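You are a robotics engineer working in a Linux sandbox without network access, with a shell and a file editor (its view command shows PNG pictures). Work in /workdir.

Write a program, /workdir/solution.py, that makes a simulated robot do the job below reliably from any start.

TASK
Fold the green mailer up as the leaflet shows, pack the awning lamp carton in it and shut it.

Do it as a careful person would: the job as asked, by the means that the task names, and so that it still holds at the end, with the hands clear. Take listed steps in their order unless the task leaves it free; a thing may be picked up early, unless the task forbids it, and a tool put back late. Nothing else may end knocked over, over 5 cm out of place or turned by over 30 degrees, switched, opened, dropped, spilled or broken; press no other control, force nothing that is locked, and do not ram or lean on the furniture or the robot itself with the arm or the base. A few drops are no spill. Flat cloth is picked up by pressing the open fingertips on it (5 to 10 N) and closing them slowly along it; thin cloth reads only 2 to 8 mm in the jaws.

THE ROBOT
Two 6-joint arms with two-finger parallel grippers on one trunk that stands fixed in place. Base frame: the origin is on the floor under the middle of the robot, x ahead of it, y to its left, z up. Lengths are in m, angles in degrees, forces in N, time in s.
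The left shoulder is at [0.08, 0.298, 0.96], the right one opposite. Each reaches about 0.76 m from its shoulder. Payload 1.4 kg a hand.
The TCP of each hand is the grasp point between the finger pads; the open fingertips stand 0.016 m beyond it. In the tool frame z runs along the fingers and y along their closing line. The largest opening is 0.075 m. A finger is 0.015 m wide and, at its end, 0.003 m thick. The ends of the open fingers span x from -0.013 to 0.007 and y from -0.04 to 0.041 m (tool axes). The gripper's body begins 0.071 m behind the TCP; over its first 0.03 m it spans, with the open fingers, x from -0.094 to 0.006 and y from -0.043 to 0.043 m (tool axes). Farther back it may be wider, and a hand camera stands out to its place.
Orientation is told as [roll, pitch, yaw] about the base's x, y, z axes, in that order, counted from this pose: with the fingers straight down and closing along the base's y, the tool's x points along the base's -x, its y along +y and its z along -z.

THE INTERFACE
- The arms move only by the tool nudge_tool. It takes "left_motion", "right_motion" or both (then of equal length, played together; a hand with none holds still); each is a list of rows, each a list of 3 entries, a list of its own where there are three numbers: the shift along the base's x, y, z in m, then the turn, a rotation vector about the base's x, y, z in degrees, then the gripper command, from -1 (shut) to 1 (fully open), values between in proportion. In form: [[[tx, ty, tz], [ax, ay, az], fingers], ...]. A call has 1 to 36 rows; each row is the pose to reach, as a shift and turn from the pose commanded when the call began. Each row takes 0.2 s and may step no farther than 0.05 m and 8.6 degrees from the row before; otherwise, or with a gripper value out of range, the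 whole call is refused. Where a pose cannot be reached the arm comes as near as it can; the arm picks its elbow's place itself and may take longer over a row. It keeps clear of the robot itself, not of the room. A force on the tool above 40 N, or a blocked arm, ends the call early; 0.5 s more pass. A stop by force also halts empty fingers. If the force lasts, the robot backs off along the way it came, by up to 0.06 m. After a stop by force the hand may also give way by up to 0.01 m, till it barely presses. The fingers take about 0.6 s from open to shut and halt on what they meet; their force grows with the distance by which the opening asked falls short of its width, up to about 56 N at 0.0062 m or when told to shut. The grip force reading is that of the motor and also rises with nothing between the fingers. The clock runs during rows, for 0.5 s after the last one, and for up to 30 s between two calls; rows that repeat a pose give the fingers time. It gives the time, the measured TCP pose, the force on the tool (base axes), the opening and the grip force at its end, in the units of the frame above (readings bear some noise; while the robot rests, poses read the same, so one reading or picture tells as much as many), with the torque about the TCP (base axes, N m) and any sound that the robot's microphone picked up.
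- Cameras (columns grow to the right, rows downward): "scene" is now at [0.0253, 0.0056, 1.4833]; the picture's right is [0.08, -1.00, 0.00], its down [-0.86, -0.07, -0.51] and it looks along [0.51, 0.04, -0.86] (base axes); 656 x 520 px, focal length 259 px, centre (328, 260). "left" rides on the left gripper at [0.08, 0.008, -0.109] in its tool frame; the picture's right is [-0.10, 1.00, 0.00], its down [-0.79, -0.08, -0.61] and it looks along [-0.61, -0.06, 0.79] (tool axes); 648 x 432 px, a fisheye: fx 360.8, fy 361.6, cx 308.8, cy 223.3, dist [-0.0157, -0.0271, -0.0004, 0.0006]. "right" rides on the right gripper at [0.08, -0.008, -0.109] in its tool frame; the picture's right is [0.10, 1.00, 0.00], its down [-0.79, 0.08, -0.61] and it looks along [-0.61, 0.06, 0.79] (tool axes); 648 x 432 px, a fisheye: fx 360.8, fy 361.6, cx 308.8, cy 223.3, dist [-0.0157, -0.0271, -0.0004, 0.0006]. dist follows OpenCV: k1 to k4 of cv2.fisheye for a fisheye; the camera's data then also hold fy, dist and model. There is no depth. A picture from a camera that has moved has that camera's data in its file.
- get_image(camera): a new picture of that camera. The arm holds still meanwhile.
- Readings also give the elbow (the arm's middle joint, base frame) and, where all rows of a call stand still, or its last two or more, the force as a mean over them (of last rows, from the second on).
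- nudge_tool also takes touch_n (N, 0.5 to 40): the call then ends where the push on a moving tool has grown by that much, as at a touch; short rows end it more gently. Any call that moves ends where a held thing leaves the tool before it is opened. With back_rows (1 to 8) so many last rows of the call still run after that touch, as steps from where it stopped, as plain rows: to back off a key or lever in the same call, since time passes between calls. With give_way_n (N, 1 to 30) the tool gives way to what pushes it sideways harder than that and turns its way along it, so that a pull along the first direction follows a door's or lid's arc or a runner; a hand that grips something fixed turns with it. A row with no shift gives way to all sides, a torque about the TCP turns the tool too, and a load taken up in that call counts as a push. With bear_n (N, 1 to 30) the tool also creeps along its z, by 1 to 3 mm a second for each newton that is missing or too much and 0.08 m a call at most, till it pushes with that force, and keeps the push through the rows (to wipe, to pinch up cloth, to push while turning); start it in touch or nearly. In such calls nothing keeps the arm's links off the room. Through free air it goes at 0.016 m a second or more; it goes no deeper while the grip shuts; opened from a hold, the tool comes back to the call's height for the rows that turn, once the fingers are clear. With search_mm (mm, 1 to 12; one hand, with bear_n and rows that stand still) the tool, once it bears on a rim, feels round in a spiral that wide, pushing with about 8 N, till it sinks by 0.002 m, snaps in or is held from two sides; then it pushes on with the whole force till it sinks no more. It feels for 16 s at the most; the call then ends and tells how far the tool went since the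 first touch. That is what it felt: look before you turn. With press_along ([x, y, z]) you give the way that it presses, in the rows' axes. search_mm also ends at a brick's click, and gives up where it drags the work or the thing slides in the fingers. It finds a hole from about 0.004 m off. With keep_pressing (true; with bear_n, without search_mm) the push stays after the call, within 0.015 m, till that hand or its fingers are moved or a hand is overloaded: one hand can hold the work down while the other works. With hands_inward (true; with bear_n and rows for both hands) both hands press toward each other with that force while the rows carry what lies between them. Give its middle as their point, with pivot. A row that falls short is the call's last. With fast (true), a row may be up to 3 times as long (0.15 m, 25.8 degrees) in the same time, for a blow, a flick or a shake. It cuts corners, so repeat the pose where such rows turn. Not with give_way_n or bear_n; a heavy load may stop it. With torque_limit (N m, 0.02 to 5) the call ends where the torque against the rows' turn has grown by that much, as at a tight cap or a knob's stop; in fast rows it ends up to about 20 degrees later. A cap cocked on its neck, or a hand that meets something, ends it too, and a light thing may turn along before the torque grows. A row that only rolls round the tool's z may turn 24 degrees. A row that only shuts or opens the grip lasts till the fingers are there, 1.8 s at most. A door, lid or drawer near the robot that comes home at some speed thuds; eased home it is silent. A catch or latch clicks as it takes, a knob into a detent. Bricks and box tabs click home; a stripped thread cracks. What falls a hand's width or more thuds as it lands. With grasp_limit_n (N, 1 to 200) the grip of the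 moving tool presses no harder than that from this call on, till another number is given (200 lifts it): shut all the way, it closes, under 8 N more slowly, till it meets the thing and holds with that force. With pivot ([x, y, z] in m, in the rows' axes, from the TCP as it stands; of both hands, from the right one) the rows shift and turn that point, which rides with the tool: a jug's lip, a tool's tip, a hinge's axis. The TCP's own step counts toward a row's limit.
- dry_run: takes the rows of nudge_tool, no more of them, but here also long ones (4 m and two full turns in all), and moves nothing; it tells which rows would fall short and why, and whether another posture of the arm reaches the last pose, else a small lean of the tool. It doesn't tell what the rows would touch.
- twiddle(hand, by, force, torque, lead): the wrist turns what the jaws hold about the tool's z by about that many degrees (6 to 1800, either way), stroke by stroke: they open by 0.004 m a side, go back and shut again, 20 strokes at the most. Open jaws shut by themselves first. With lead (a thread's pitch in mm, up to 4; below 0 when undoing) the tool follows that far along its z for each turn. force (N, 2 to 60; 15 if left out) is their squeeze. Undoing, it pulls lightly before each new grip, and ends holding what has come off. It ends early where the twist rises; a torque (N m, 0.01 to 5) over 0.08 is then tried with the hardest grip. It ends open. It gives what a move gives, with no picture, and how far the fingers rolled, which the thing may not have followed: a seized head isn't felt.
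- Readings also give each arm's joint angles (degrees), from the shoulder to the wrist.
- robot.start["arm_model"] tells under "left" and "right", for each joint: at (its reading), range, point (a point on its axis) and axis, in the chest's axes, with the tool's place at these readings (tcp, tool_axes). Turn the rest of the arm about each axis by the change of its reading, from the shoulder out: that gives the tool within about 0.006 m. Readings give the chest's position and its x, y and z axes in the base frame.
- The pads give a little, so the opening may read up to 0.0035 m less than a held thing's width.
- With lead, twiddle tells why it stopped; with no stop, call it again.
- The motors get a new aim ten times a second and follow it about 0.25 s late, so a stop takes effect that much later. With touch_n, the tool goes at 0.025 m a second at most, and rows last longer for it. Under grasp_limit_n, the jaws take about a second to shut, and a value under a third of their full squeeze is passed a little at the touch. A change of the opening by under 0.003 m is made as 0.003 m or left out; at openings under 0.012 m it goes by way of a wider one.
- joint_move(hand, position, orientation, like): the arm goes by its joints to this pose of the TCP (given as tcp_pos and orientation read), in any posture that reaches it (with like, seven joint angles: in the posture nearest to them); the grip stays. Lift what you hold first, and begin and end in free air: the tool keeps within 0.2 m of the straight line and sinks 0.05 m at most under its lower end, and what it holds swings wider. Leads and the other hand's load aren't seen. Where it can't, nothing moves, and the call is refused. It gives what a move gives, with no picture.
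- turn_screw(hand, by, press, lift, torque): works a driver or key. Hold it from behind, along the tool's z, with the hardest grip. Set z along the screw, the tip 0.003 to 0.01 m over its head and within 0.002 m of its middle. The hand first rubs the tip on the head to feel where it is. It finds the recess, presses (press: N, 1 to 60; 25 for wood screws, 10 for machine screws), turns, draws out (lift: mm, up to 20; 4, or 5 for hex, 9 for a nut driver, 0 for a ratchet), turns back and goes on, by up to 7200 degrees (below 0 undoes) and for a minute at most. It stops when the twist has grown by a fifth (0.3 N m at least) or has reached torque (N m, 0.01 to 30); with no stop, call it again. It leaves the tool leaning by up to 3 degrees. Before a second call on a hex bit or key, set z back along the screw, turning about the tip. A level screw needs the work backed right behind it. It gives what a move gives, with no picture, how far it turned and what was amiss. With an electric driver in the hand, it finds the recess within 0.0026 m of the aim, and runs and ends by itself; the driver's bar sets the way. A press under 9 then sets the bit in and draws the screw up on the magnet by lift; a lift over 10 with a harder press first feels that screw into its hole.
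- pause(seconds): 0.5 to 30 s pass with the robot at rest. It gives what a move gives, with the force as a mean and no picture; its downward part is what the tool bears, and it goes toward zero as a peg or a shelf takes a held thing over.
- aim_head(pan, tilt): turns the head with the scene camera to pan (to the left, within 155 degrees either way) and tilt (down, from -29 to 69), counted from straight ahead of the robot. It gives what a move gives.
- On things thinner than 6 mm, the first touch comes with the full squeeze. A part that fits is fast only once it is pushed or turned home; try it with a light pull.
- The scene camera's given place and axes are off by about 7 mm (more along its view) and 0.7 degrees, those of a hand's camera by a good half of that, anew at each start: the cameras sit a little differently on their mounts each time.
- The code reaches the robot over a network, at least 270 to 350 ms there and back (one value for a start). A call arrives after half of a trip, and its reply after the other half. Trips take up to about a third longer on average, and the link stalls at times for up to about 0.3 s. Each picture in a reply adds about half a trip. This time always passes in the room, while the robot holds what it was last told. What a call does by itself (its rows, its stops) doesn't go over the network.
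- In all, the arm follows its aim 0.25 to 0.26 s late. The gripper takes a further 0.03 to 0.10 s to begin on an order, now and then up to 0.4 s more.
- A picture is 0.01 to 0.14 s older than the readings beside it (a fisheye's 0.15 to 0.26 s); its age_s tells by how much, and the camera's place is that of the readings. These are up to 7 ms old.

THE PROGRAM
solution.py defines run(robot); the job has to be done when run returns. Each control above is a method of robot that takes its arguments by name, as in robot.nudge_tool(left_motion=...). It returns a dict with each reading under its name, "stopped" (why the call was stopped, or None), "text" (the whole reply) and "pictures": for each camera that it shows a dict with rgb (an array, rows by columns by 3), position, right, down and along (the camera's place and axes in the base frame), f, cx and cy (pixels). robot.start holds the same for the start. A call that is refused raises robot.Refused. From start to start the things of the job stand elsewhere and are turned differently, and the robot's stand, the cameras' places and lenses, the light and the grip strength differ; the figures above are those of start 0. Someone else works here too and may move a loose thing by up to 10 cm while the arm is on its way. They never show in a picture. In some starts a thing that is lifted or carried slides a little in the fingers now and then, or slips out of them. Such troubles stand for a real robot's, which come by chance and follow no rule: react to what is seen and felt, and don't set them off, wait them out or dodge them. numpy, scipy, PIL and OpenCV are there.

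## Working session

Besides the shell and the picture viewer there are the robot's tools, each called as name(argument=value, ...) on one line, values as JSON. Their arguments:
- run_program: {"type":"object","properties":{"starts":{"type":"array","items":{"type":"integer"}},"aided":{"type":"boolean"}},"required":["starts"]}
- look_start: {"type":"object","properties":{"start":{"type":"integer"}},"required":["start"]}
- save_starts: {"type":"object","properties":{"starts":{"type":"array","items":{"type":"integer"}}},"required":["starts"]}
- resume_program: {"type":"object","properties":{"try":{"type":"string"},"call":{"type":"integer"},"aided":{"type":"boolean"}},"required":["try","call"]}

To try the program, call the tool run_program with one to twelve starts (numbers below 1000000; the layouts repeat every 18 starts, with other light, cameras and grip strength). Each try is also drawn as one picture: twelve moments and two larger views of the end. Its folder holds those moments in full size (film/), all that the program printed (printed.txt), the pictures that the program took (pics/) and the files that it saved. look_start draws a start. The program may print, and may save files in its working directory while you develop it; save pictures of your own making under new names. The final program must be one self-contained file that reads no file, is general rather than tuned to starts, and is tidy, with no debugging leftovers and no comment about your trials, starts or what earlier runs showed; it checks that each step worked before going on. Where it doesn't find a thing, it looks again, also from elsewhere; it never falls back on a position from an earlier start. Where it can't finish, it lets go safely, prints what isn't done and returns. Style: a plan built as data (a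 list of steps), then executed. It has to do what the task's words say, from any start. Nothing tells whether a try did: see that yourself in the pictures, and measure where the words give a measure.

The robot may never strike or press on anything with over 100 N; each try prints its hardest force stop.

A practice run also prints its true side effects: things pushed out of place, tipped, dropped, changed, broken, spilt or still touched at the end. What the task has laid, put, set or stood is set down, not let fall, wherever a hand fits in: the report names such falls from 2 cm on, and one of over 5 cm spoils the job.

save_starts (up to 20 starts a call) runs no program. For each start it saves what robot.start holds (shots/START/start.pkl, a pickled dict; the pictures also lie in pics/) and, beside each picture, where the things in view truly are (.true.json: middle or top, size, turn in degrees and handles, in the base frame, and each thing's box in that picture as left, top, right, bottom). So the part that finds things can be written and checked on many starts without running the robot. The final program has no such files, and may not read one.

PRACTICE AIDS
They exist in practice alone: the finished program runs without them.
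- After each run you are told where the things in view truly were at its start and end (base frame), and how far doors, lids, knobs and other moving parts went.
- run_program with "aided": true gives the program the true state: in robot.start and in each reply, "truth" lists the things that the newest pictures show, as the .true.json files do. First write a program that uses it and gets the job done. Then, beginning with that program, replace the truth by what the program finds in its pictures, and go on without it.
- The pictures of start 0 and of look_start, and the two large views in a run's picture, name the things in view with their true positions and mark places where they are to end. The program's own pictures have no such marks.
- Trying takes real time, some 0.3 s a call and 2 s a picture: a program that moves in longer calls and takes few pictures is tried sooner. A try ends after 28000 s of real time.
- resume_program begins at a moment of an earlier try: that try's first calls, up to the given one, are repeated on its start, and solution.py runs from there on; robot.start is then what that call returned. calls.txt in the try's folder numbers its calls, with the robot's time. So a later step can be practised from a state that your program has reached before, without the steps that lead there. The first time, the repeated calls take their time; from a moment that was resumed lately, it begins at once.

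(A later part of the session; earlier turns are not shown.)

```bash
cd /workdir; cat exp/m6.py exp/job.py src/model.py
```

```text
def leave(job,arm): let_go(job,arm); park(job,arm)
def plan(job):
    s=job.memo.setdefault('side','left' if job.box[1,3]>0 else 'right'); L=job.arms[s]; R=job.other(L); o=L.out; m=MIRROR[s]; t=R.side
    if 'variant' not in job.memo: job.memo['variant']=SIM.P.get('variant',0) if SIM else int(job.robot.start['pictures']['scene']['f']*10)%2
    W=(SIM and SIM.P.get('W')) or globals().get('WORK',(0.41,0.17,-90)); W=(W[0],-m*W[1],W[2] if m<0 else -180-W[2]); W1=(job.memo.setdefault('x1',min(W[0],max(0.295,job.box[0,3]))),*W[1:])
    across=[(b,l,b) for l in (25,35,45) for b in (90,70,50,30)]
    def flap(a): g=MIRROR[a.side]; return (sweep,a,a.side+' outer',(g*0.158,-0.005),(g*0.238,-0.005),slanted(leaning(a.out,45,-AWAY),range(8,41,4)),92,(a.side+' top',a.side+' inner'))
    def front_ear(a): g=MIRROR[a.side]; return (sweep,a,a.side+' front ear',(g*0.15,-0.095),(g*0.166,-0.095),[(leaning(k*a.out-AWAY,l,c),leaning(a.out,l,c)) for l in (20,30) for k in (2.5,1.2) for c in (a.out-0.5*AWAY,a.out,a.out-AWAY)],168)
    def back_ear(a): g=MIRROR[a.side]; return (sweep,a,a.side+' back ear',(g*0.147,0.093),(g*0.1665,0.093),slanted(leaning(a.out,40,-AWAY),range(0,41,4)),170)
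    def back_ear_up(a): g=MIRROR[a.side]; return (sweep,a,a.side+' back ear',(g*0.147,0.105),(g*0.1665,0.105),[leaning(-AWAY+k*a.out,l,-AWAY+c*a.out) for l in (25,35) for k in (0,0.5) for c in (0,1,5)],168)
    def holder(a,u=0.05,v=-0.015,f=14): return (hold,a,u*a.out+v*AWAY,across,f)
    return [(park,R),(pry,L,s+' inner'),(drag,L,s+' inner',place_at(*W1)),                                  #0..2
      (pry,L,s+' back ear'),(pry,L,t+' back ear'),(pry,L,t+' inner'),(stand_by,L),                          #3..6
      holder(R,0.03,0.05),back_ear(L),(stand_by,R),holder(L,0.02,0.05),back_ear(R),(stand_by,L),            #7..12
      holder(R,0.05,-0.03),(raise_back,L,False),(raise_back,L,False,30),(leave,R),                          #13..16
      (drag,L,s+' inner',place_at(*W)),                                        #17
      (raise_front,R),   #18
      (stand_by,R),(let_go,L),(hold_front,L),front_ear(R),flap(R),(stand_by,R),(unpinch,L),(stand_by,L),(hold_front,R),front_ear(L),flap(L),  #19..29
      (raise_back,L,True),(unpinch,R),(roll,R,True),  #30..32
      (unpinch,L),(roll,L,False),(park,L),(unpinch,R),(park,R)]
def main(job):
    P=plan(job); a,b=(SIM and SIM.P.get('range')) or globals().get('RANGE',(0,99))
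    if SIM and a>0: [(park(job,x),job.look(x)) for x in job.arms.values()]
    for k,(f,*args) in list(enumerate(P))[a:b]:
        print('==',k,f.__name__,args[0].side,args[1] if len(args)>1 and isinstance(args[1],str) else ''); f(job,*args)
import pickle
np.set_printoptions(precision=4, suppress=True, linewidth=170)
_out=open('log.txt','w')
def print(*a): _out.write(' '.join(map(str,a))+'\n'); _out.flush()
SIM=globals().get('SIM')
GRID=[vec(0,0,0,a,b,c)*np.pi/180 for a in sorted(np.arange(-7.5,7.6,1.5),key=abs) for b in sorted(np.arange(-7.5,7.6,1.5),key=abs) for c in (0,-4,4)]
SHORT={'front wall':'front','back wall':'back','lid':'lid','tuck flap':'flap'}
for _s in SIDES:
    SHORT.update({_s+' front ear':_s+' front ear',_s+' back ear':_s+' back ear',_s+' outer wall':_s+' outer',_s+' wall top':_s+' top',_s+' inner wall':_s+' inner',_s+' lid wing':_s+' wing'})
ABBR={n:''.join(w[0] for w in n.split()).upper() if ' ' in n else n for n in PANELS}
class Failed(Exception): pass
class Job(Rig):
    def __init__(self,robot):
        super().__init__(robot); self.angles={n:0.0 for n in PANELS if n!='floor'}; self.when={}; self.calls=0; self.log=[]; self.states={}; self.seen=set(); self.t0=time.time(); self.memo={}; self.shown={}
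        self.truth(robot.start); self.box=self.true_box; self.angle=dict(self.angles)
        if not (SIM and SIM.P.get('blind')) and 'STATE' not in globals():
            for s,a in self.arms.items(): a.mount=fit_mount(View(robot.start['pictures'][s]),s,0.075)[0]
        if 'STATE' in globals():
            st=pickle.loads(STATE)
            for s,a in self.arms.items(): a.__dict__.update(st.pop(s)); a.holding=a.holding and Way(**a.holding)
            self.__dict__.update(st)
    def truth(self,r):
        for t in r.get('truth') or []:
            n=t['name'][13:]
            if t['name']=='green mailer': self.true_box=pose(rz(np.radians(t['yaw'])),[t['centre'][0],t['centre'][1],0.74]); self.tilt=(t['tilt'],round(t['centre'][2]*1e3-741.5))
            elif n in SHORT: self.angles[SHORT[n]]=t['now']; self.when[SHORT[n]]=self.calls
            elif 'carton' in t['name']: self.carton=t
    def state(self): return pickle.dumps({**{s:{**vars(a),'holding':a.holding and vars(a.holding)} for s,a in self.arms.items()},**{k:getattr(self,k) for k in ('calls','seen','box','angle','angles','true_box','memo')}})
    def note(self,r):
        (super().note(r) if 'left_opening' in r else None); self.truth(r); self.calls+=1; self.states[self.calls]=self.state()
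        extra=[l for l in r['text'].split('\n') if l.strip() and not l.startswith(('left_','right_','chest','head','time_s','stops so far','left joints','right joints'))]
        if extra and not r.get('pictures'): print('   TEXT',self.calls,' '.join(extra)[:230])
        self.log.append(dict(call=self.calls,want={s:a.want for s,a in self.arms.items()},offset={s:a.offset for s,a in self.arms.items()},r=r,box=self.true_box,angles=dict(self.angles)))
    def go(self,arm,*ways,step=FAST,degrees=0,must=True,**kw):
        ways=[w.but(pace=min(w.pace,step)) for w in ways]
        for w in ways:
            q,room=solve(arm.side,self.box@w.T)
            if room<0 and not SIM: print('   NO ROOM',arm.side,np.degrees(q).round()); break
        o=self.other(arm)
        if o.holding and not o.push.any(): h=o.holding; self.move({o:[h.but(push=t*h.push,twist=t*h.twist) for t in (0.3,0.6,0.85,1)]})
        ok=self.move({arm:[w.carried(self.box) for w in ways]},**kw); self.expect(ok or not must,'stopped'); return ok
    def expect(self,ok,what):
        if not ok: raise Failed(what)
    def now(self,arm): return arm.wanted().carried(inverse(self.box))
    def tips(self,arm):
        T=inverse(self.true_box)@(SIM.body(arm.side+'T') if SIM else arm.measured())
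        return apply(T,vec(0,0,TIP))
    def show(self,tag,**kw):
        if not SIM and globals().get('PICS') and tag not in ('tilted','pinched','caught','landed','narrowed','stage'):
            for c in PICS: self.note(self.robot.get_image(camera=c))
        B=self.true_box
        print(f"[{self.calls}] {tag} {self.reply['time_s']:.0f}s @{B[0,3]*1e3:.0f},{B[1,3]*1e3:.0f},{np.degrees(np.arctan2(B[1,0],B[0,0])):.0f}"+(f' tilt{self.tilt}' if self.tilt[0] or abs(self.tilt[1])>1 else ''),
              ' '.join(f"{s[0]}{(self.tips(a)*1e3).round().astype(int).tolist()}w{a.opening*1e3:.0f}".replace(' ','') for s,a in self.arms.items() if self.tips(a)[2]<0.2),
              ' '.join(f'{ABBR[k]}={v:.0f}' for k,v in self.angles.items() if abs(v-self.shown.get(k,0))>2.5))
        if SIM and SIM.P.get('contacts'): print('      ',' '.join(f'{a}|{b}:{f:.1f}' for (a,b),f in sorted(SIM.contacts().items(),key=lambda x:-x[1])[:12] if f>0.4 and 'carton' not in a).replace('left','L').replace('right','R'))
        self.shown={k:v if abs(v-self.shown.get(k,0))>2.5 else self.shown.get(k,0) for k,v in self.angles.items()}
        if SIM and SIM.P.get('film'): SIM.film.append((tag,SIM.shot(**{**SIM.P.get('view',{}),**kw})))
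    def look(self,arm):
        s=arm.side
        if SIM and SIM.P.get('blind'):
            self.note(self.robot.pause(seconds=0.2)); self.box=self.true_box; self.angle=dict(self.angles); e=SIM.P.get('err',0)
            arm.offset=solve(s,pose(p=SIM.rng.normal(0,e,3))@SIM.body(s+'T'))[0]-arm.joints; return
        r=self.robot.get_image(camera=s); self.note(r); V=View(r['pictures'][s]); self.box=self.true_box; self.angle=dict(self.angles)
        first=s not in self.seen; self.seen.add(s); q=arm.joints; M=arm.mount; dq0=arm.offset; C0=inverse(arm.measured()@M)@self.box; x0=np.zeros(6)
        if first:
            k=best_overlap(V,[nudged(x)@C0 for x in GRID],fold(self.angle))
            F=Fit([(V,lambda x:nudged(x)@C0)],lambda x:self.angle,[0.015]*3+[0.07]*3,GRID[k],reaches=(24,16,10,6))
            x0=solve(s,self.box@inverse(nudged(F.x)@C0)@inverse(M))[0]-q-dq0
        F=Fit([(V,lambda x:inverse(forward(s,q+dq0+x)@M)@self.box)],lambda x:self.angle,np.radians([1,1,1,2,2,2])*(3 if first else 0.6),x0,reaches=(20,12,6,3))
        before=arm.measured()
        if F.count>30: arm.offset=dq0+F.x
        print('   look',s,F.count,round(F.rms,2),np.degrees(arm.offset).round(1),'moved',(self.box[:3,:3].T@(arm.measured()-before)[:3,3]*1000).round(1))
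        self.states[self.calls]=self.state()
    def refresh(self): self.box=self.true_box; self.angle=dict(self.angles)
def run(robot):
    job=Job(robot)
    try: main(job)
    except Failed as e: job.show('FAILED '+str(e))
    except Exception:
        import traceback; print(traceback.format_exc())
    if not SIM: pickle.dump(dict(log=job.log,states=job.states),open('log.pkl','wb')); print('real',round(time.time()-job.t0))
    return job


# The mailer's frame: origin on the table under the middle of its floor, u to the right, v toward the lid, z up.
CARD = 0.003
HALF_U, HALF_V, WALL = 0.1083, 0.0665, 0.063
EAR_U, WING_U, TOP_U, INNER_U, END_U = 0.105, 0.0965, 0.1713, 0.1782, 0.2392
LID_V, FLAP_V, END_V = 0.1294, 0.2591, 0.3153


def both_halves(points):
    return points + [(-u, v) for u, v in points[::-1]]


def make_panels():
    """name: (parent, point on the crease, direction of the crease, outline in the flat blank)"""
    panels = {
        "floor": (None, (0, 0), (1, 0), both_halves([(HALF_U, -HALF_V), (HALF_U, HALF_V)])),
        "front": ("floor", (0, -HALF_V), (-1, 0), both_halves(
            [(0.003, -0.119), (0.008, -0.1225), (0.0108, -LID_V), (EAR_U, -LID_V), (EAR_U, -HALF_V)])),
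        "back": ("floor", (0, HALF_V), (1, 0), both_halves([(EAR_U, HALF_V), (EAR_U, LID_V)])),
        "lid": ("back", (0, LID_V), (1, 0), both_halves([(WING_U, LID_V), (WING_U, FLAP_V)])),
        "flap": ("lid", (0, FLAP_V), (1, 0), both_halves(
            [(0.0925, FLAP_V), (0.0918, 0.299), (0.0888, 0.3065), (0.083, 0.3122), (0.075, END_V)])),
    }
    ear = [(EAR_U, 0.0695), (0.162, 0.0695), (0.1674, 0.0745), (0.1674, 0.1118), (0.145, 0.1243), (EAR_U, 0.1272)]
    wing = [(WING_U, 0.133), (0.106, 0.1343), (0.1175, 0.1408), (0.131, 0.155), (0.141, 0.170), (0.1507, 0.188),
            (0.1507, 0.233), (WING_U, 0.2527)]
    for side, s in MIRROR.items():
        def add(name, parent, crease, outline):
            panels[f"{side} {name}"] = (parent, (s * crease, 0), (0, -s), [(s * u, v) for u, v in outline])
        add("front ear", "front", EAR_U, [(u, -v) for u, v in ear])
        add("back ear", "back", EAR_U, ear)
        add("outer", "floor", HALF_U, [(HALF_U, -HALF_V), (TOP_U, -HALF_V), (TOP_U, HALF_V), (HALF_U, HALF_V)])
        add("top", f"{side} outer", TOP_U, [(TOP_U, -0.0635), (INNER_U, -0.0635), (INNER_U, 0.0635), (TOP_U, 0.0635)])
        add("inner", f"{side} top", INNER_U, [(INNER_U, -0.0632), (END_U, -0.0602), (END_U, 0.0602), (INNER_U, 0.0632)])
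        add("wing", "lid", WING_U, wing)
    return panels


PANELS = make_panels()


def fold(angles):
    """Where each panel of the flat blank gets to, for crease angles in degrees."""
    placed = {"floor": np.eye(4)}
    for name, (parent, point, axis, _) in PANELS.items():
        if parent:
            R, pivot = turn(vec(*axis, 0) * np.radians(angles.get(name, 0.0))), vec(*point, CARD / 2)
            placed[name] = placed[parent] @ pose(R, pivot - R @ pivot)
    return placed


def trace_outline(outline, step=0.005):
    """Points along an outline with the outward direction at each, and the closed outline in short pieces."""
    corners = np.array(outline, float)
    following = np.roll(corners, -1, 0)
    sense = np.sign(np.sum(corners[:, 0] * following[:, 1] - corners[:, 1] * following[:, 0]))
    points, outward, ring = [], [], []
    for a, b in zip(corners, following):
        n, d = max(1, round(np.linalg.norm(b - a) / step)), unit(b - a)
        points += [a + (b - a) * (i + 0.5) / n for i in range(n)]
        outward += [sense * vec(d[1], -d[0])] * n
        ring += [a + (b - a) * i / n for i in range(0, n, 3)]
    return [np.column_stack([x, np.full(len(x), z)]) for x, z in ((points, CARD / 2), (outward, 0), (ring, CARD / 2))]


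OUTLINES = {name: trace_outline(panel[3]) for name, panel in PANELS.items()}
```

```bash
cd /workdir; sed -n 300,322p exp/steps.py; cat src/motion.py; cat src/body.py
```

```text
class Sweep:
    """The course of shut fingers that fold a panel from behind. They touch at `near`, or toward `far` while the table
    is in the way, and turn from the first of two postures to the last."""

    def __init__(self, job, names, near, far, start, to, postures):
        self.angle, self.names, self.near, self.far = dict(job.angle), names, vec(*near, 0), vec(*far, 0)
        self.start, self.to, self.postures = start, to, [pose(R) for R in postures]
        M = self.placed(start)[names[0]]
        outward = M[:3, :3] @ unit(self.far - self.near)
        self.flat = M[2, 2] > 0.8
        self.aside = unit(outward * (1, 1, 0)) if self.flat else unit(0.6 * outward - M[:3, 2] * (1, 1, 0))

    def angles(self, angle):
        return {**self.angle, self.names[0]: angle}

    def placed(self, angle):
        return fold(self.angles(angle))

    def end(self, angle):
        return apply(self.placed(angle)[self.names[-1]], self.far)

    def at(self, angle, loaded=True):


UP, RIGHT, AWAY = vec(0, 0, 1), vec(1, 0, 0), vec(0, 1, 0)
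OPEN, TIP = 0.075, 0.0155
FAST, STEADY, GENTLE = 0.047, 0.015, 0.004
JOINT_FRICTION = np.radians([0.4, 0.88, 0.95, 1.05, 0.95, 1.0])
JOINT_STIFFNESS = vec(75, 75, 75, 13, 13, 10)


class Way:
    """A point on a hand's way: the tool's pose, the opening, the force and moment with which the fingertips push,
    and the longest row by which it is approached."""

    def __init__(self, T, opening, push=(0, 0, 0), twist=(0, 0, 0), pace=FAST):
        self.T, self.opening, self.push, self.twist, self.pace = T, opening, vec(*push), vec(*twist), pace

    def carried(self, M):
        return self.but(T=M @ self.T, push=M[:3, :3] @ self.push, twist=M[:3, :3] @ self.twist)

    def but(self, shift=(0, 0, 0), **changes):
        return Way(**{**vars(self), "T": pose(p=shift) @ self.T, **changes})

    def toward(self, other, t):
        return Way(blend(self.T, other.T, t), other.opening if other.opening == 0 else
                   (1 - t) * self.opening + t * other.opening,
                   (1 - t) * self.push + t * other.push, (1 - t) * self.twist + t * other.twist)


def way(tip, R, opening, finger=None, **more):
    """The fingertips' middle at `tip`, or the inner edge of the end of the finger that lies toward `finger`."""
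    across = 0 if finger is None else np.sign(R[:, 1] @ finger) * opening / 2
    return Way(pose(R, tip - R @ vec(0, across, TIP)), opening, **more)


def leaning(toward, degrees, camera):
    """Tool axes with the wrist leaning from the vertical toward a level direction."""
    a = np.radians(degrees)
    return aim(-np.sin(a) * unit(toward) - np.cos(a) * UP, camera)


def about(point, axis, degrees):
    R = turn(unit(axis) * np.radians(degrees))
    return pose(R, point - R @ point)


class Arm:
    """One arm: what it was told, what it reads, and how its true joint angles differ from those."""

    def __init__(self, side, reply):
        self.side, self.out = side, MIRROR[side] * RIGHT
        self.offset, self.holding = np.zeros(6), None
        self.note(reply)
        self.asked = self.opening
        self.restart(reply)

    def note(self, reply):
        self.joints = solve(self.side, read_pose(reply, self.side))[0]
        self.opening, self.squeeze = reply[self.side + "_opening"], reply[self.side + "_gripper_force"]

    def restart(self, reply):
        self.command, self.want, self.aim = read_pose(reply, self.side), self.joints, self.joints
        self.lead, self.push, self.twist = np.zeros(6), np.zeros(3), np.zeros(3)

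    def catch_up(self):
        """Infers what the arm is commanded to, after the robot has cut a motion short."""
        self.want, self.push, self.twist = self.joints, np.zeros(3), np.zeros(3)
        self.aim = self.joints + JOINT_FRICTION * self.lead
        self.command = forward(self.side, self.aim)

    def measured(self):
        return forward(self.side, self.joints + self.offset)

    def wanted(self):
        return Way(forward(self.side, self.want + self.offset), self.asked, self.push, self.twist)

    def command_for(self, goal):
        """The pose to command so that the soft joints, against their friction, bring the tool to the goal."""
        q = np.clip(solve(self.side, goal.T)[0] - self.offset, JOINT_LOW, JOINT_HIGH)
        self.lead = np.clip(self.lead + (q - self.want) / np.radians(0.25), -1, 1)
        self.want, self.asked, self.push, self.twist = q, goal.opening, goal.push, goal.twist
        self.aim = np.clip(q + JOINT_FRICTION * self.lead + self.strain(q, goal), JOINT_LOW, JOINT_HIGH)
        return forward(self.side, self.aim)

    def strain(self, q, goal):
        """How far the joints yield under the push of a way."""
        wrench = np.r_[goal.push, goal.twist + np.cross(TIP * goal.T[:3, 2], goal.push)]
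        return jacobian(self.side, q).T @ wrench / JOINT_STIFFNESS if wrench.any() else 0.0


class Rig:
    """The robot's two arms."""

    def __init__(self, robot):
        self.robot, self.reply = robot, robot.start
        self.arms = {side: Arm(side, robot.start) for side in SIDES}

    def note(self, reply):
        self.reply = reply
        for arm in self.arms.values():
            arm.note(reply)
            if reply["stopped"]:
                arm.restart(reply)

    def other(self, arm):
        return self.arms["left" if arm.side == "right" else "right"]

    def move(self, ways, grip=None):
        """Takes each arm through its list of ways, given in the base frame; tells whether it got through unstopped."""
        count = max(map(len, ways.values()))
        ways = {arm: [arm.wanted()] + path + path[-1:] * (count - len(path)) for arm, path in ways.items()}
        rows = {arm: [] for arm in ways}
        last = {arm: arm.command for arm in ways}

        def parts(pairs, length, angle):
            return max(int(max(d / length, np.degrees(a) / angle)) + 1 for d, a in (gap(A, B) for A, B in pairs))

        for k in range(count):
            n = parts([(path[k].T, path[k + 1].T) for path in ways.values()], min(p[k + 1].pace for p in ways.values()), 8)
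            for i in range(n):
                goals = {arm: arm.command_for(path[k].toward(path[k + 1], (i + 1) / n)) for arm, path in ways.items()}
                m = parts([(last[arm], goals[arm]) for arm in ways], 0.049, 8.4)
                for arm in ways:
                    rows[arm] += [(blend(last[arm], goals[arm], (j + 1) / m), arm.asked) for j in range(m)]
                last = goals
        for k in range(0, max(map(len, rows.values())), 36):
            motions = {"grasp_limit_n": grip} if grip else {}
            for arm in ways:
                C, arm.command = arm.command, rows[arm][k:k + 36][-1][0]
                motions[arm.side + "_motion"] = [
                    [(T[:3, 3] - C[:3, 3]).tolist(), np.degrees(rotvec(T[:3, :3] @ C[:3, :3].T)).tolist(),
                     float(np.clip(2 * opening / OPEN - 1, -1, 1))] for T, opening in rows[arm][k:k + 36]]
            self.note(self.robot.nudge_tool(**motions))
            if self.reply["stopped"]:
                return False
            if "out of reach" in self.reply["text"]:
                for arm in ways:
                    arm.catch_up()
                return False
        return True


# An arm as balls: (frame, centre, radius). Frames: finger (y from the pad's face), tool, wrist link, forearm.
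BALLS = [("finger", (0, 0.001, 0.012), 0.007), ("finger", (-0.002, 0.003, -0.009), 0.011),
         ("finger", (-0.034, 0.012, -0.036), 0.012), ("finger", (-0.087, 0.017, -0.062), 0.012),
         ("finger", (0, 0.016, -0.053), 0.012), ("finger", (-0.06, 0.014, -0.05), 0.012),
         ("finger", (-0.016, 0.007, -0.02), 0.01), ("tool", (-0.003, 0.036, -0.075), 0.012),
         ("tool", (-0.003, -0.036, -0.075), 0.012), ("tool", (-0.085, 0.036, -0.08), 0.012),
         ("tool", (-0.085, -0.036, -0.08), 0.012), ("tool", (-0.044, 0, -0.112), 0.033),
         ("tool", (-0.044, 0, -0.168), 0.036), ("tool", (-0.09, 0, -0.102), 0.016), ("tool", (0.012, 0, -0.116), 0.013),
         ("tool", (0.05, 0, -0.116), 0.013), ("tool", (0.089, 0, -0.12), 0.021), ("wrist", (0.074, 0, 0), 0.036),
         ("wrist", (0.071, 0, 0.025), 0.034), ("wrist", (0.005, 0, 0.072), 0.053), ("forearm", (-0.06, 0, -0.023), 0.035),
         ("forearm", (-0.13, 0, -0.035), 0.038), ("forearm", (-0.2, 0, -0.05), 0.04)]
PLATFORM = vec(-0.3, -0.436, 0.784), vec(0.158, 0.436, 0.865)
BALL_FRAME = np.array([{"wrist": 1, "forearm": 2}.get(f, 0) for f, _, _ in BALLS] + [0] * 7)
BALL_CENTRE = np.array([c for _, c, _ in BALLS] + [vec(*c) * (1, -1, 1) for _, c, _ in BALLS[:7]])
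BALL_RADIUS = np.array([r for _, _, r in BALLS + BALLS[:7]])
BALL_SPREAD = np.outer([0.5] * 7 + [0] * (len(BALLS) - 7) + [-0.5] * 7, vec(0, 1, 0))
WORKING = np.where(BALL_SPREAD[:, 1] == 0, 0, np.where(BALL_CENTRE[:, 2] < -0.03, 0.006, 1))


def balls(side, q, opening):
    T, points, _ = chain(side, q)
    frames = np.array([T, pose(rz(q[0]) @ ry(q[1:4].sum()), points[4]), pose(rz(q[0]) @ ry(q[1:3].sum()), points[3])])
    F = frames[BALL_FRAME]
    return np.einsum("nij,nj->ni", F[:, :3, :3], BALL_CENTRE + opening * BALL_SPREAD) + F[:, :3, 3]


def body_clearance(side, centres):
    """Room between an arm's balls and the robot's platform and that arm's own foot."""
    outside = np.maximum(PLATFORM[0] - centres, centres - PLATFORM[1])
    platform = np.linalg.norm(np.maximum(outside, 0), axis=1) + np.minimum(outside.max(1), 0)
    foot = np.linalg.norm(centres[:, :2] - arm_base(side)[:2], axis=1) - 0.08 + 9 * (centres[:, 2] > 1.03)
    return (np.minimum(platform, foot) - BALL_RADIUS).min()


def arm_clearance(a, b):
    return (np.linalg.norm(a[:, None] - b, axis=2) - BALL_RADIUS[:, None] - BALL_RADIUS).min()
```

```bash
cd /workdir; cat src/kin.py; cat sim/run.py; cat sim/states.json; for f in tools/bx.sh tools/sum.sh tools/mm.sh tools/bg.sh tools/rs.sh; do echo "## $f"; cat $f; done
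```

```text
import time

import cv2
import numpy as np
from scipy import ndimage
from scipy.optimize import least_squares
from scipy.spatial.transform import Rotation

SIDES = ("left", "right")
MIRROR = {"left": -1.0, "right": 1.0}
DOWN = np.diag([-1.0, 1.0, -1.0])
WRIST_TO_TCP = np.array([0.044, 0.0, 0.1663])
UPPER_ARM, FOREARM, FOREARM_BEND, WRIST_LINK = 0.264, np.hypot(0.245, 0.06), np.arctan2(0.06, 0.245), 0.074
JOINT_LOW = np.radians([-148, -88, -88, -178, -88, -118])
JOINT_HIGH = np.radians([148, 118, 85, -2, 88, 118])


def vec(*values):
    return np.array(values, float)


def unit(v):
    return np.asarray(v, float) / np.linalg.norm(v)


def rx(a):
    c, s = np.cos(a), np.sin(a)
    return np.array([[1, 0, 0], [0, c, -s], [0, s, c]])


def ry(a):
    c, s = np.cos(a), np.sin(a)
    return np.array([[c, 0, s], [0, 1, 0], [-s, 0, c]])


def rz(a):
    c, s = np.cos(a), np.sin(a)
    return np.array([[c, -s, 0], [s, c, 0], [0, 0, 1]])


def turn(rotvec):
    return cv2.Rodrigues(np.asarray(rotvec, float))[0]


def rotvec(R):
    return Rotation.from_matrix(R).as_rotvec()


def pose(R=np.eye(3), p=(0, 0, 0)):
    T = np.eye(4)
    T[:3, :3], T[:3, 3] = R, p
    return T


def inverse(T):
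    return pose(T[:3, :3].T, -T[:3, :3].T @ T[:3, 3])


def apply(T, points):
    return np.asarray(points, float) @ T[:3, :3].T + T[:3, 3]


def blend(A, B, t):
    return pose(turn(t * rotvec(B[:3, :3] @ A[:3, :3].T)) @ A[:3, :3], (1 - t) * A[:3, 3] + t * B[:3, 3])


def gap(A, B):
    """Distance and angle between two poses."""
    return np.linalg.norm(A[:3, 3] - B[:3, 3]), np.linalg.norm(rotvec(B[:3, :3] @ A[:3, :3].T))


def arm_base(side):
    return vec(0.06, -0.3 * MIRROR[side], 0.96)


def chain(side, q):
    """Tool pose, and a point on and the direction of each joint's axis."""
    R0 = rz(q[0])
    R1, R2, R3 = R0 @ ry(q[1]), R0 @ ry(q[1] + q[2]), R0 @ ry(q[1] + q[2] + q[3])
    R4 = R3 @ rx(-q[4])
    R5 = R4 @ rz(-q[5]) @ DOWN
    shoulder = arm_base(side) + 0.02 * R0[:, 0]
    elbow = shoulder + UPPER_ARM * R1[:, 2]
    wrist = elbow + R2 @ vec(0.245, 0, 0.06)
    centre = wrist - WRIST_LINK * R3[:, 2]
    points = np.array([arm_base(side), shoulder, elbow, wrist, centre, centre])
    axes = np.array([R0[:, 2], R0[:, 1], R0[:, 1], R0[:, 1], -R3[:, 0], -R4[:, 2]])
    return pose(R5, centre + R5 @ WRIST_TO_TCP), points, axes


def forward(side, q):
    return chain(side, q)[0]


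def jacobian(side, q):
    T, points, axes = chain(side, q)
    return np.vstack([np.cross(axes, T[:3, 3] - points).T, axes.T])


def solve(side, T):
    """Joint angles for a tool pose, and the room (rad) left to the nearest limit; below 0: out of reach."""
    centre = T[:3, 3] - T[:3, :3] @ WRIST_TO_TCP - arm_base(side)
    yaw = np.arctan2(centre[1], centre[0])
    M = rz(-yaw) @ T[:3, :3] @ DOWN
    pitch = np.arctan2(M[0, 2], M[2, 2])
    swing = np.arcsin(np.clip(M[1, 2], -1, 1))
    roll = -np.arctan2(M[1, 0], M[1, 1])
    r = np.hypot(centre[0], centre[1]) - 0.02 + WRIST_LINK * np.sin(pitch)
    h = centre[2] + WRIST_LINK * np.cos(pitch)
    c = (r * r + h * h - UPPER_ARM ** 2 - FOREARM ** 2) / (2 * UPPER_ARM * FOREARM)
    bend = np.arccos(np.clip(c, -1, 1))
    shoulder = np.arctan2(r, h) - np.arctan2(FOREARM * np.sin(bend), UPPER_ARM + FOREARM * np.cos(bend))
    elbow = bend - np.pi / 2 + FOREARM_BEND
    q = vec(yaw, shoulder, elbow, pitch - shoulder - elbow, swing, roll)
    room = min((q - JOINT_LOW).min(), (JOINT_HIGH - q).min(), bend - 0.25 if c < 1 else 0.75 - c)
    return q, room


def read_pose(reply, side):
    R = Rotation.from_euler("xyz", reply[side + "_orientation"], degrees=True).as_matrix() @ DOWN
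    return pose(R, reply[side + "_tcp_pos"])


def read_joints(reply, side):
    a, s = np.radians(reply[side + "_joint angles"]), MIRROR[side]
    return vec(s * a[0], a[1], a[3] - np.pi / 2, a[4] - np.pi / 2, s * (a[5] - np.pi / 2), s * a[6])


def aim(pointing, back):
    """Tool axes: z along `pointing`, x (the camera's side) as near to `back` as can be."""
    z = unit(pointing)
    x = unit(np.asarray(back, float) - np.dot(back, z) * z)
    return np.column_stack([x, np.cross(z, x), z])
"""usage: run.py prog.py start [k=v ...]"""
import sys,time,os
sys.path[:0]=['/workdir/sim','/workdir/tools']
from world import *
from mont import montage
def trial(prog,start,out=None,extra={},**par):
    W=World(start,**par); out=out or f'/tmp/sim{start}'; os.makedirs(out,exist_ok=True); src=open(prog).read(); os.chdir(out)
    G={'SIM':W,**extra}; exec(compile(src,prog,'exec'),G); W.job=G['run'](W); return W,G
if __name__=='__main__':
    par={k:(v if k in('st','arm') else eval(v)) for k,v in (a.split('=',1) for a in sys.argv[3:])}; t=time.time(); par.setdefault('film',1); par.setdefault('blind',1); keep=par.pop('keep',20)
    if 'st' in par: par['angles']=json.load(open('/workdir/sim/states.json'))[str(par.pop('st'))]
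    W,G=trial(os.path.abspath(sys.argv[1]),int(sys.argv[2]),**par)
    print(open('log.txt').read()); print('sim',round(W.d.time),'real',round(time.time()-t),{k:round(v,2) for k,v in W.P.items() if k in('k','mu_f','mu_c','sett')})
    if W.film: montage([f for _,f in W.film][-keep:],'/workdir/out/film.png',cols=4,labels=[l for l,_ in W.film][-keep:])
    if getattr(W,'cuts',None): montage(W.cuts[-35:],'/workdir/out/cut.png',cols=7,labels=['']*35)
{"1": {"back": 48, "front": 16, "left back ear": 80, "right back ear": 92}, "2": {"back": 48, "front": 74, "left back ear": 80, "right back ear": 92}, "64": {"back": 48, "front": 64, "left back ear": 80, "right back ear": 92, "left front ear": 90, "right front ear": 90, "right inner": 14, "left inner": 14}, "74": {"back": 48, "front": 74, "left back ear": 80, "right back ear": 92, "left front ear": 90, "right front ear": 90, "right inner": 14, "left inner": 14}, "84": {"back": 48, "front": 84, "left back ear": 80, "right back ear": 92, "left front ear": 90, "right front ear": 90, "right inner": 14, "left inner": 14}, "r": {"back": 90, "front": 90, "left back ear": 90, "right back ear": 90, "left front ear": 90, "right front ear": 90, "right outer": 30, "right top": 52, "right inner": 16, "left outer": 30, "left top": 52, "left inner": 16}, "s": {"back": 48, "front": 82, "left back ear": 87, "right back ear": 90, "left front ear": 89, "right front ear": 89, "right inner": 14, "left inner": 14}, "w": {"left wing": 92, "right wing": 92, "left inner": 18, "right inner": 16}, "z": {"left wing": 92, "right wing": 92, "left inner": 18, "right inner": 16, "back": 30, "lid": -5}, "f": {"back": 44, "left back ear": 90, "right back ear": 91, "left inner": 20, "right inner": 16}, "p": {"back": 44, "front": 80, "left back ear": 90, "right back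 ear": 91, "left front ear": 90, "right front ear": 88, "left outer": 24, "left top": 28, "left inner": 24, "right outer": 20, "right top": 29, "right inner": 25}, "q": {"back": 44, "front": 80, "left back ear": 90, "right back ear": 91, "left front ear": 90, "right front ear": 88, "left outer": 48, "left top": 1, "left inner": 16, "right outer": 47, "right top": 2, "right inner": 14}}## tools/bx.sh
#!/bin/bash
# usage: bx.sh out.py files...
o=$1; shift; cd /workdir; cat src/kin.py src/cam.py src/model.py src/body.py src/fit.py src/mount.py src/motion.py exp/job.py "$@" > $o
## tools/sum.sh
#!/bin/bash
# usage: sum.sh prog "opts" starts... : one line per start
p=$1; o=$2; shift; shift; rm -f /tmp/o[0-9]*.txt; echo "$@" | tr ' ' '\n' | xargs -P2 -I{} sh -c "python3 /workdir/sim/run.py $p {} $o > /tmp/o{}.txt 2>&1"
for s in "$@"; do f=/tmp/o$s.txt; if grep -q "FAILED\|Traceback" $f; then echo "$s FAIL $(grep '^==' $f | tail -1) | $(grep 'TEXT' $f | grep -v click | tail -1 | cut -c12-100) | $(grep 'FAILED\|Error' $f | tail -1 | cut -c1-110)"; else echo "$s ok clicks=$(grep -c click $f) $(grep '^END' $f | cut -c1-170) $(grep '^sim' $f | cut -c1-9)"; fi; done
## tools/mm.sh
#!/bin/bash
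# usage: mm.sh prog "opts" pattern starts... : matching log lines of each start
p=$1; o=$2; g=$3; shift; shift; shift; /workdir/tools/sum.sh $p "film=0 $o" "$@" > /tmp/sum.txt
for s in "$@"; do echo "-- $s $(grep '^sim' /tmp/o$s.txt)"; grep "$g" /tmp/o$s.txt | cut -c1-${W:-140}; done
## tools/bg.sh
#!/bin/bash
# usage: bg.sh "opts" starts... : own-sim batch in the background -> /tmp/batch.txt, logs /tmp/b/
cp /tmp/p.py /tmp/pb.py; o=$1; shift; rm -rf /tmp/b; mkdir -p /tmp/b
(/workdir/tools/sum.sh /tmp/pb.py "film=0 $o" "$@" > /tmp/batch.txt 2>&1; cp /tmp/o[0-9]*.txt /tmp/b/) > /dev/null 2>&1 &
## tools/rs.sh
#!/bin/bash
# usage: rs.sh try call "extra python" files... : build solution.py for resume_program
t=$1; c=$2; x=$3; shift; shift; shift; cd /workdir; tools/bx.sh solution.py "$@"
python3 - <<P
import pickle
st=pickle.load(open('runs/$t/log.pkl','rb'))['states'][$c]
open('solution.py','a').write('\nSTATE='+repr(st)+"\nPICS=('scene',)\n$x\n")
P
```

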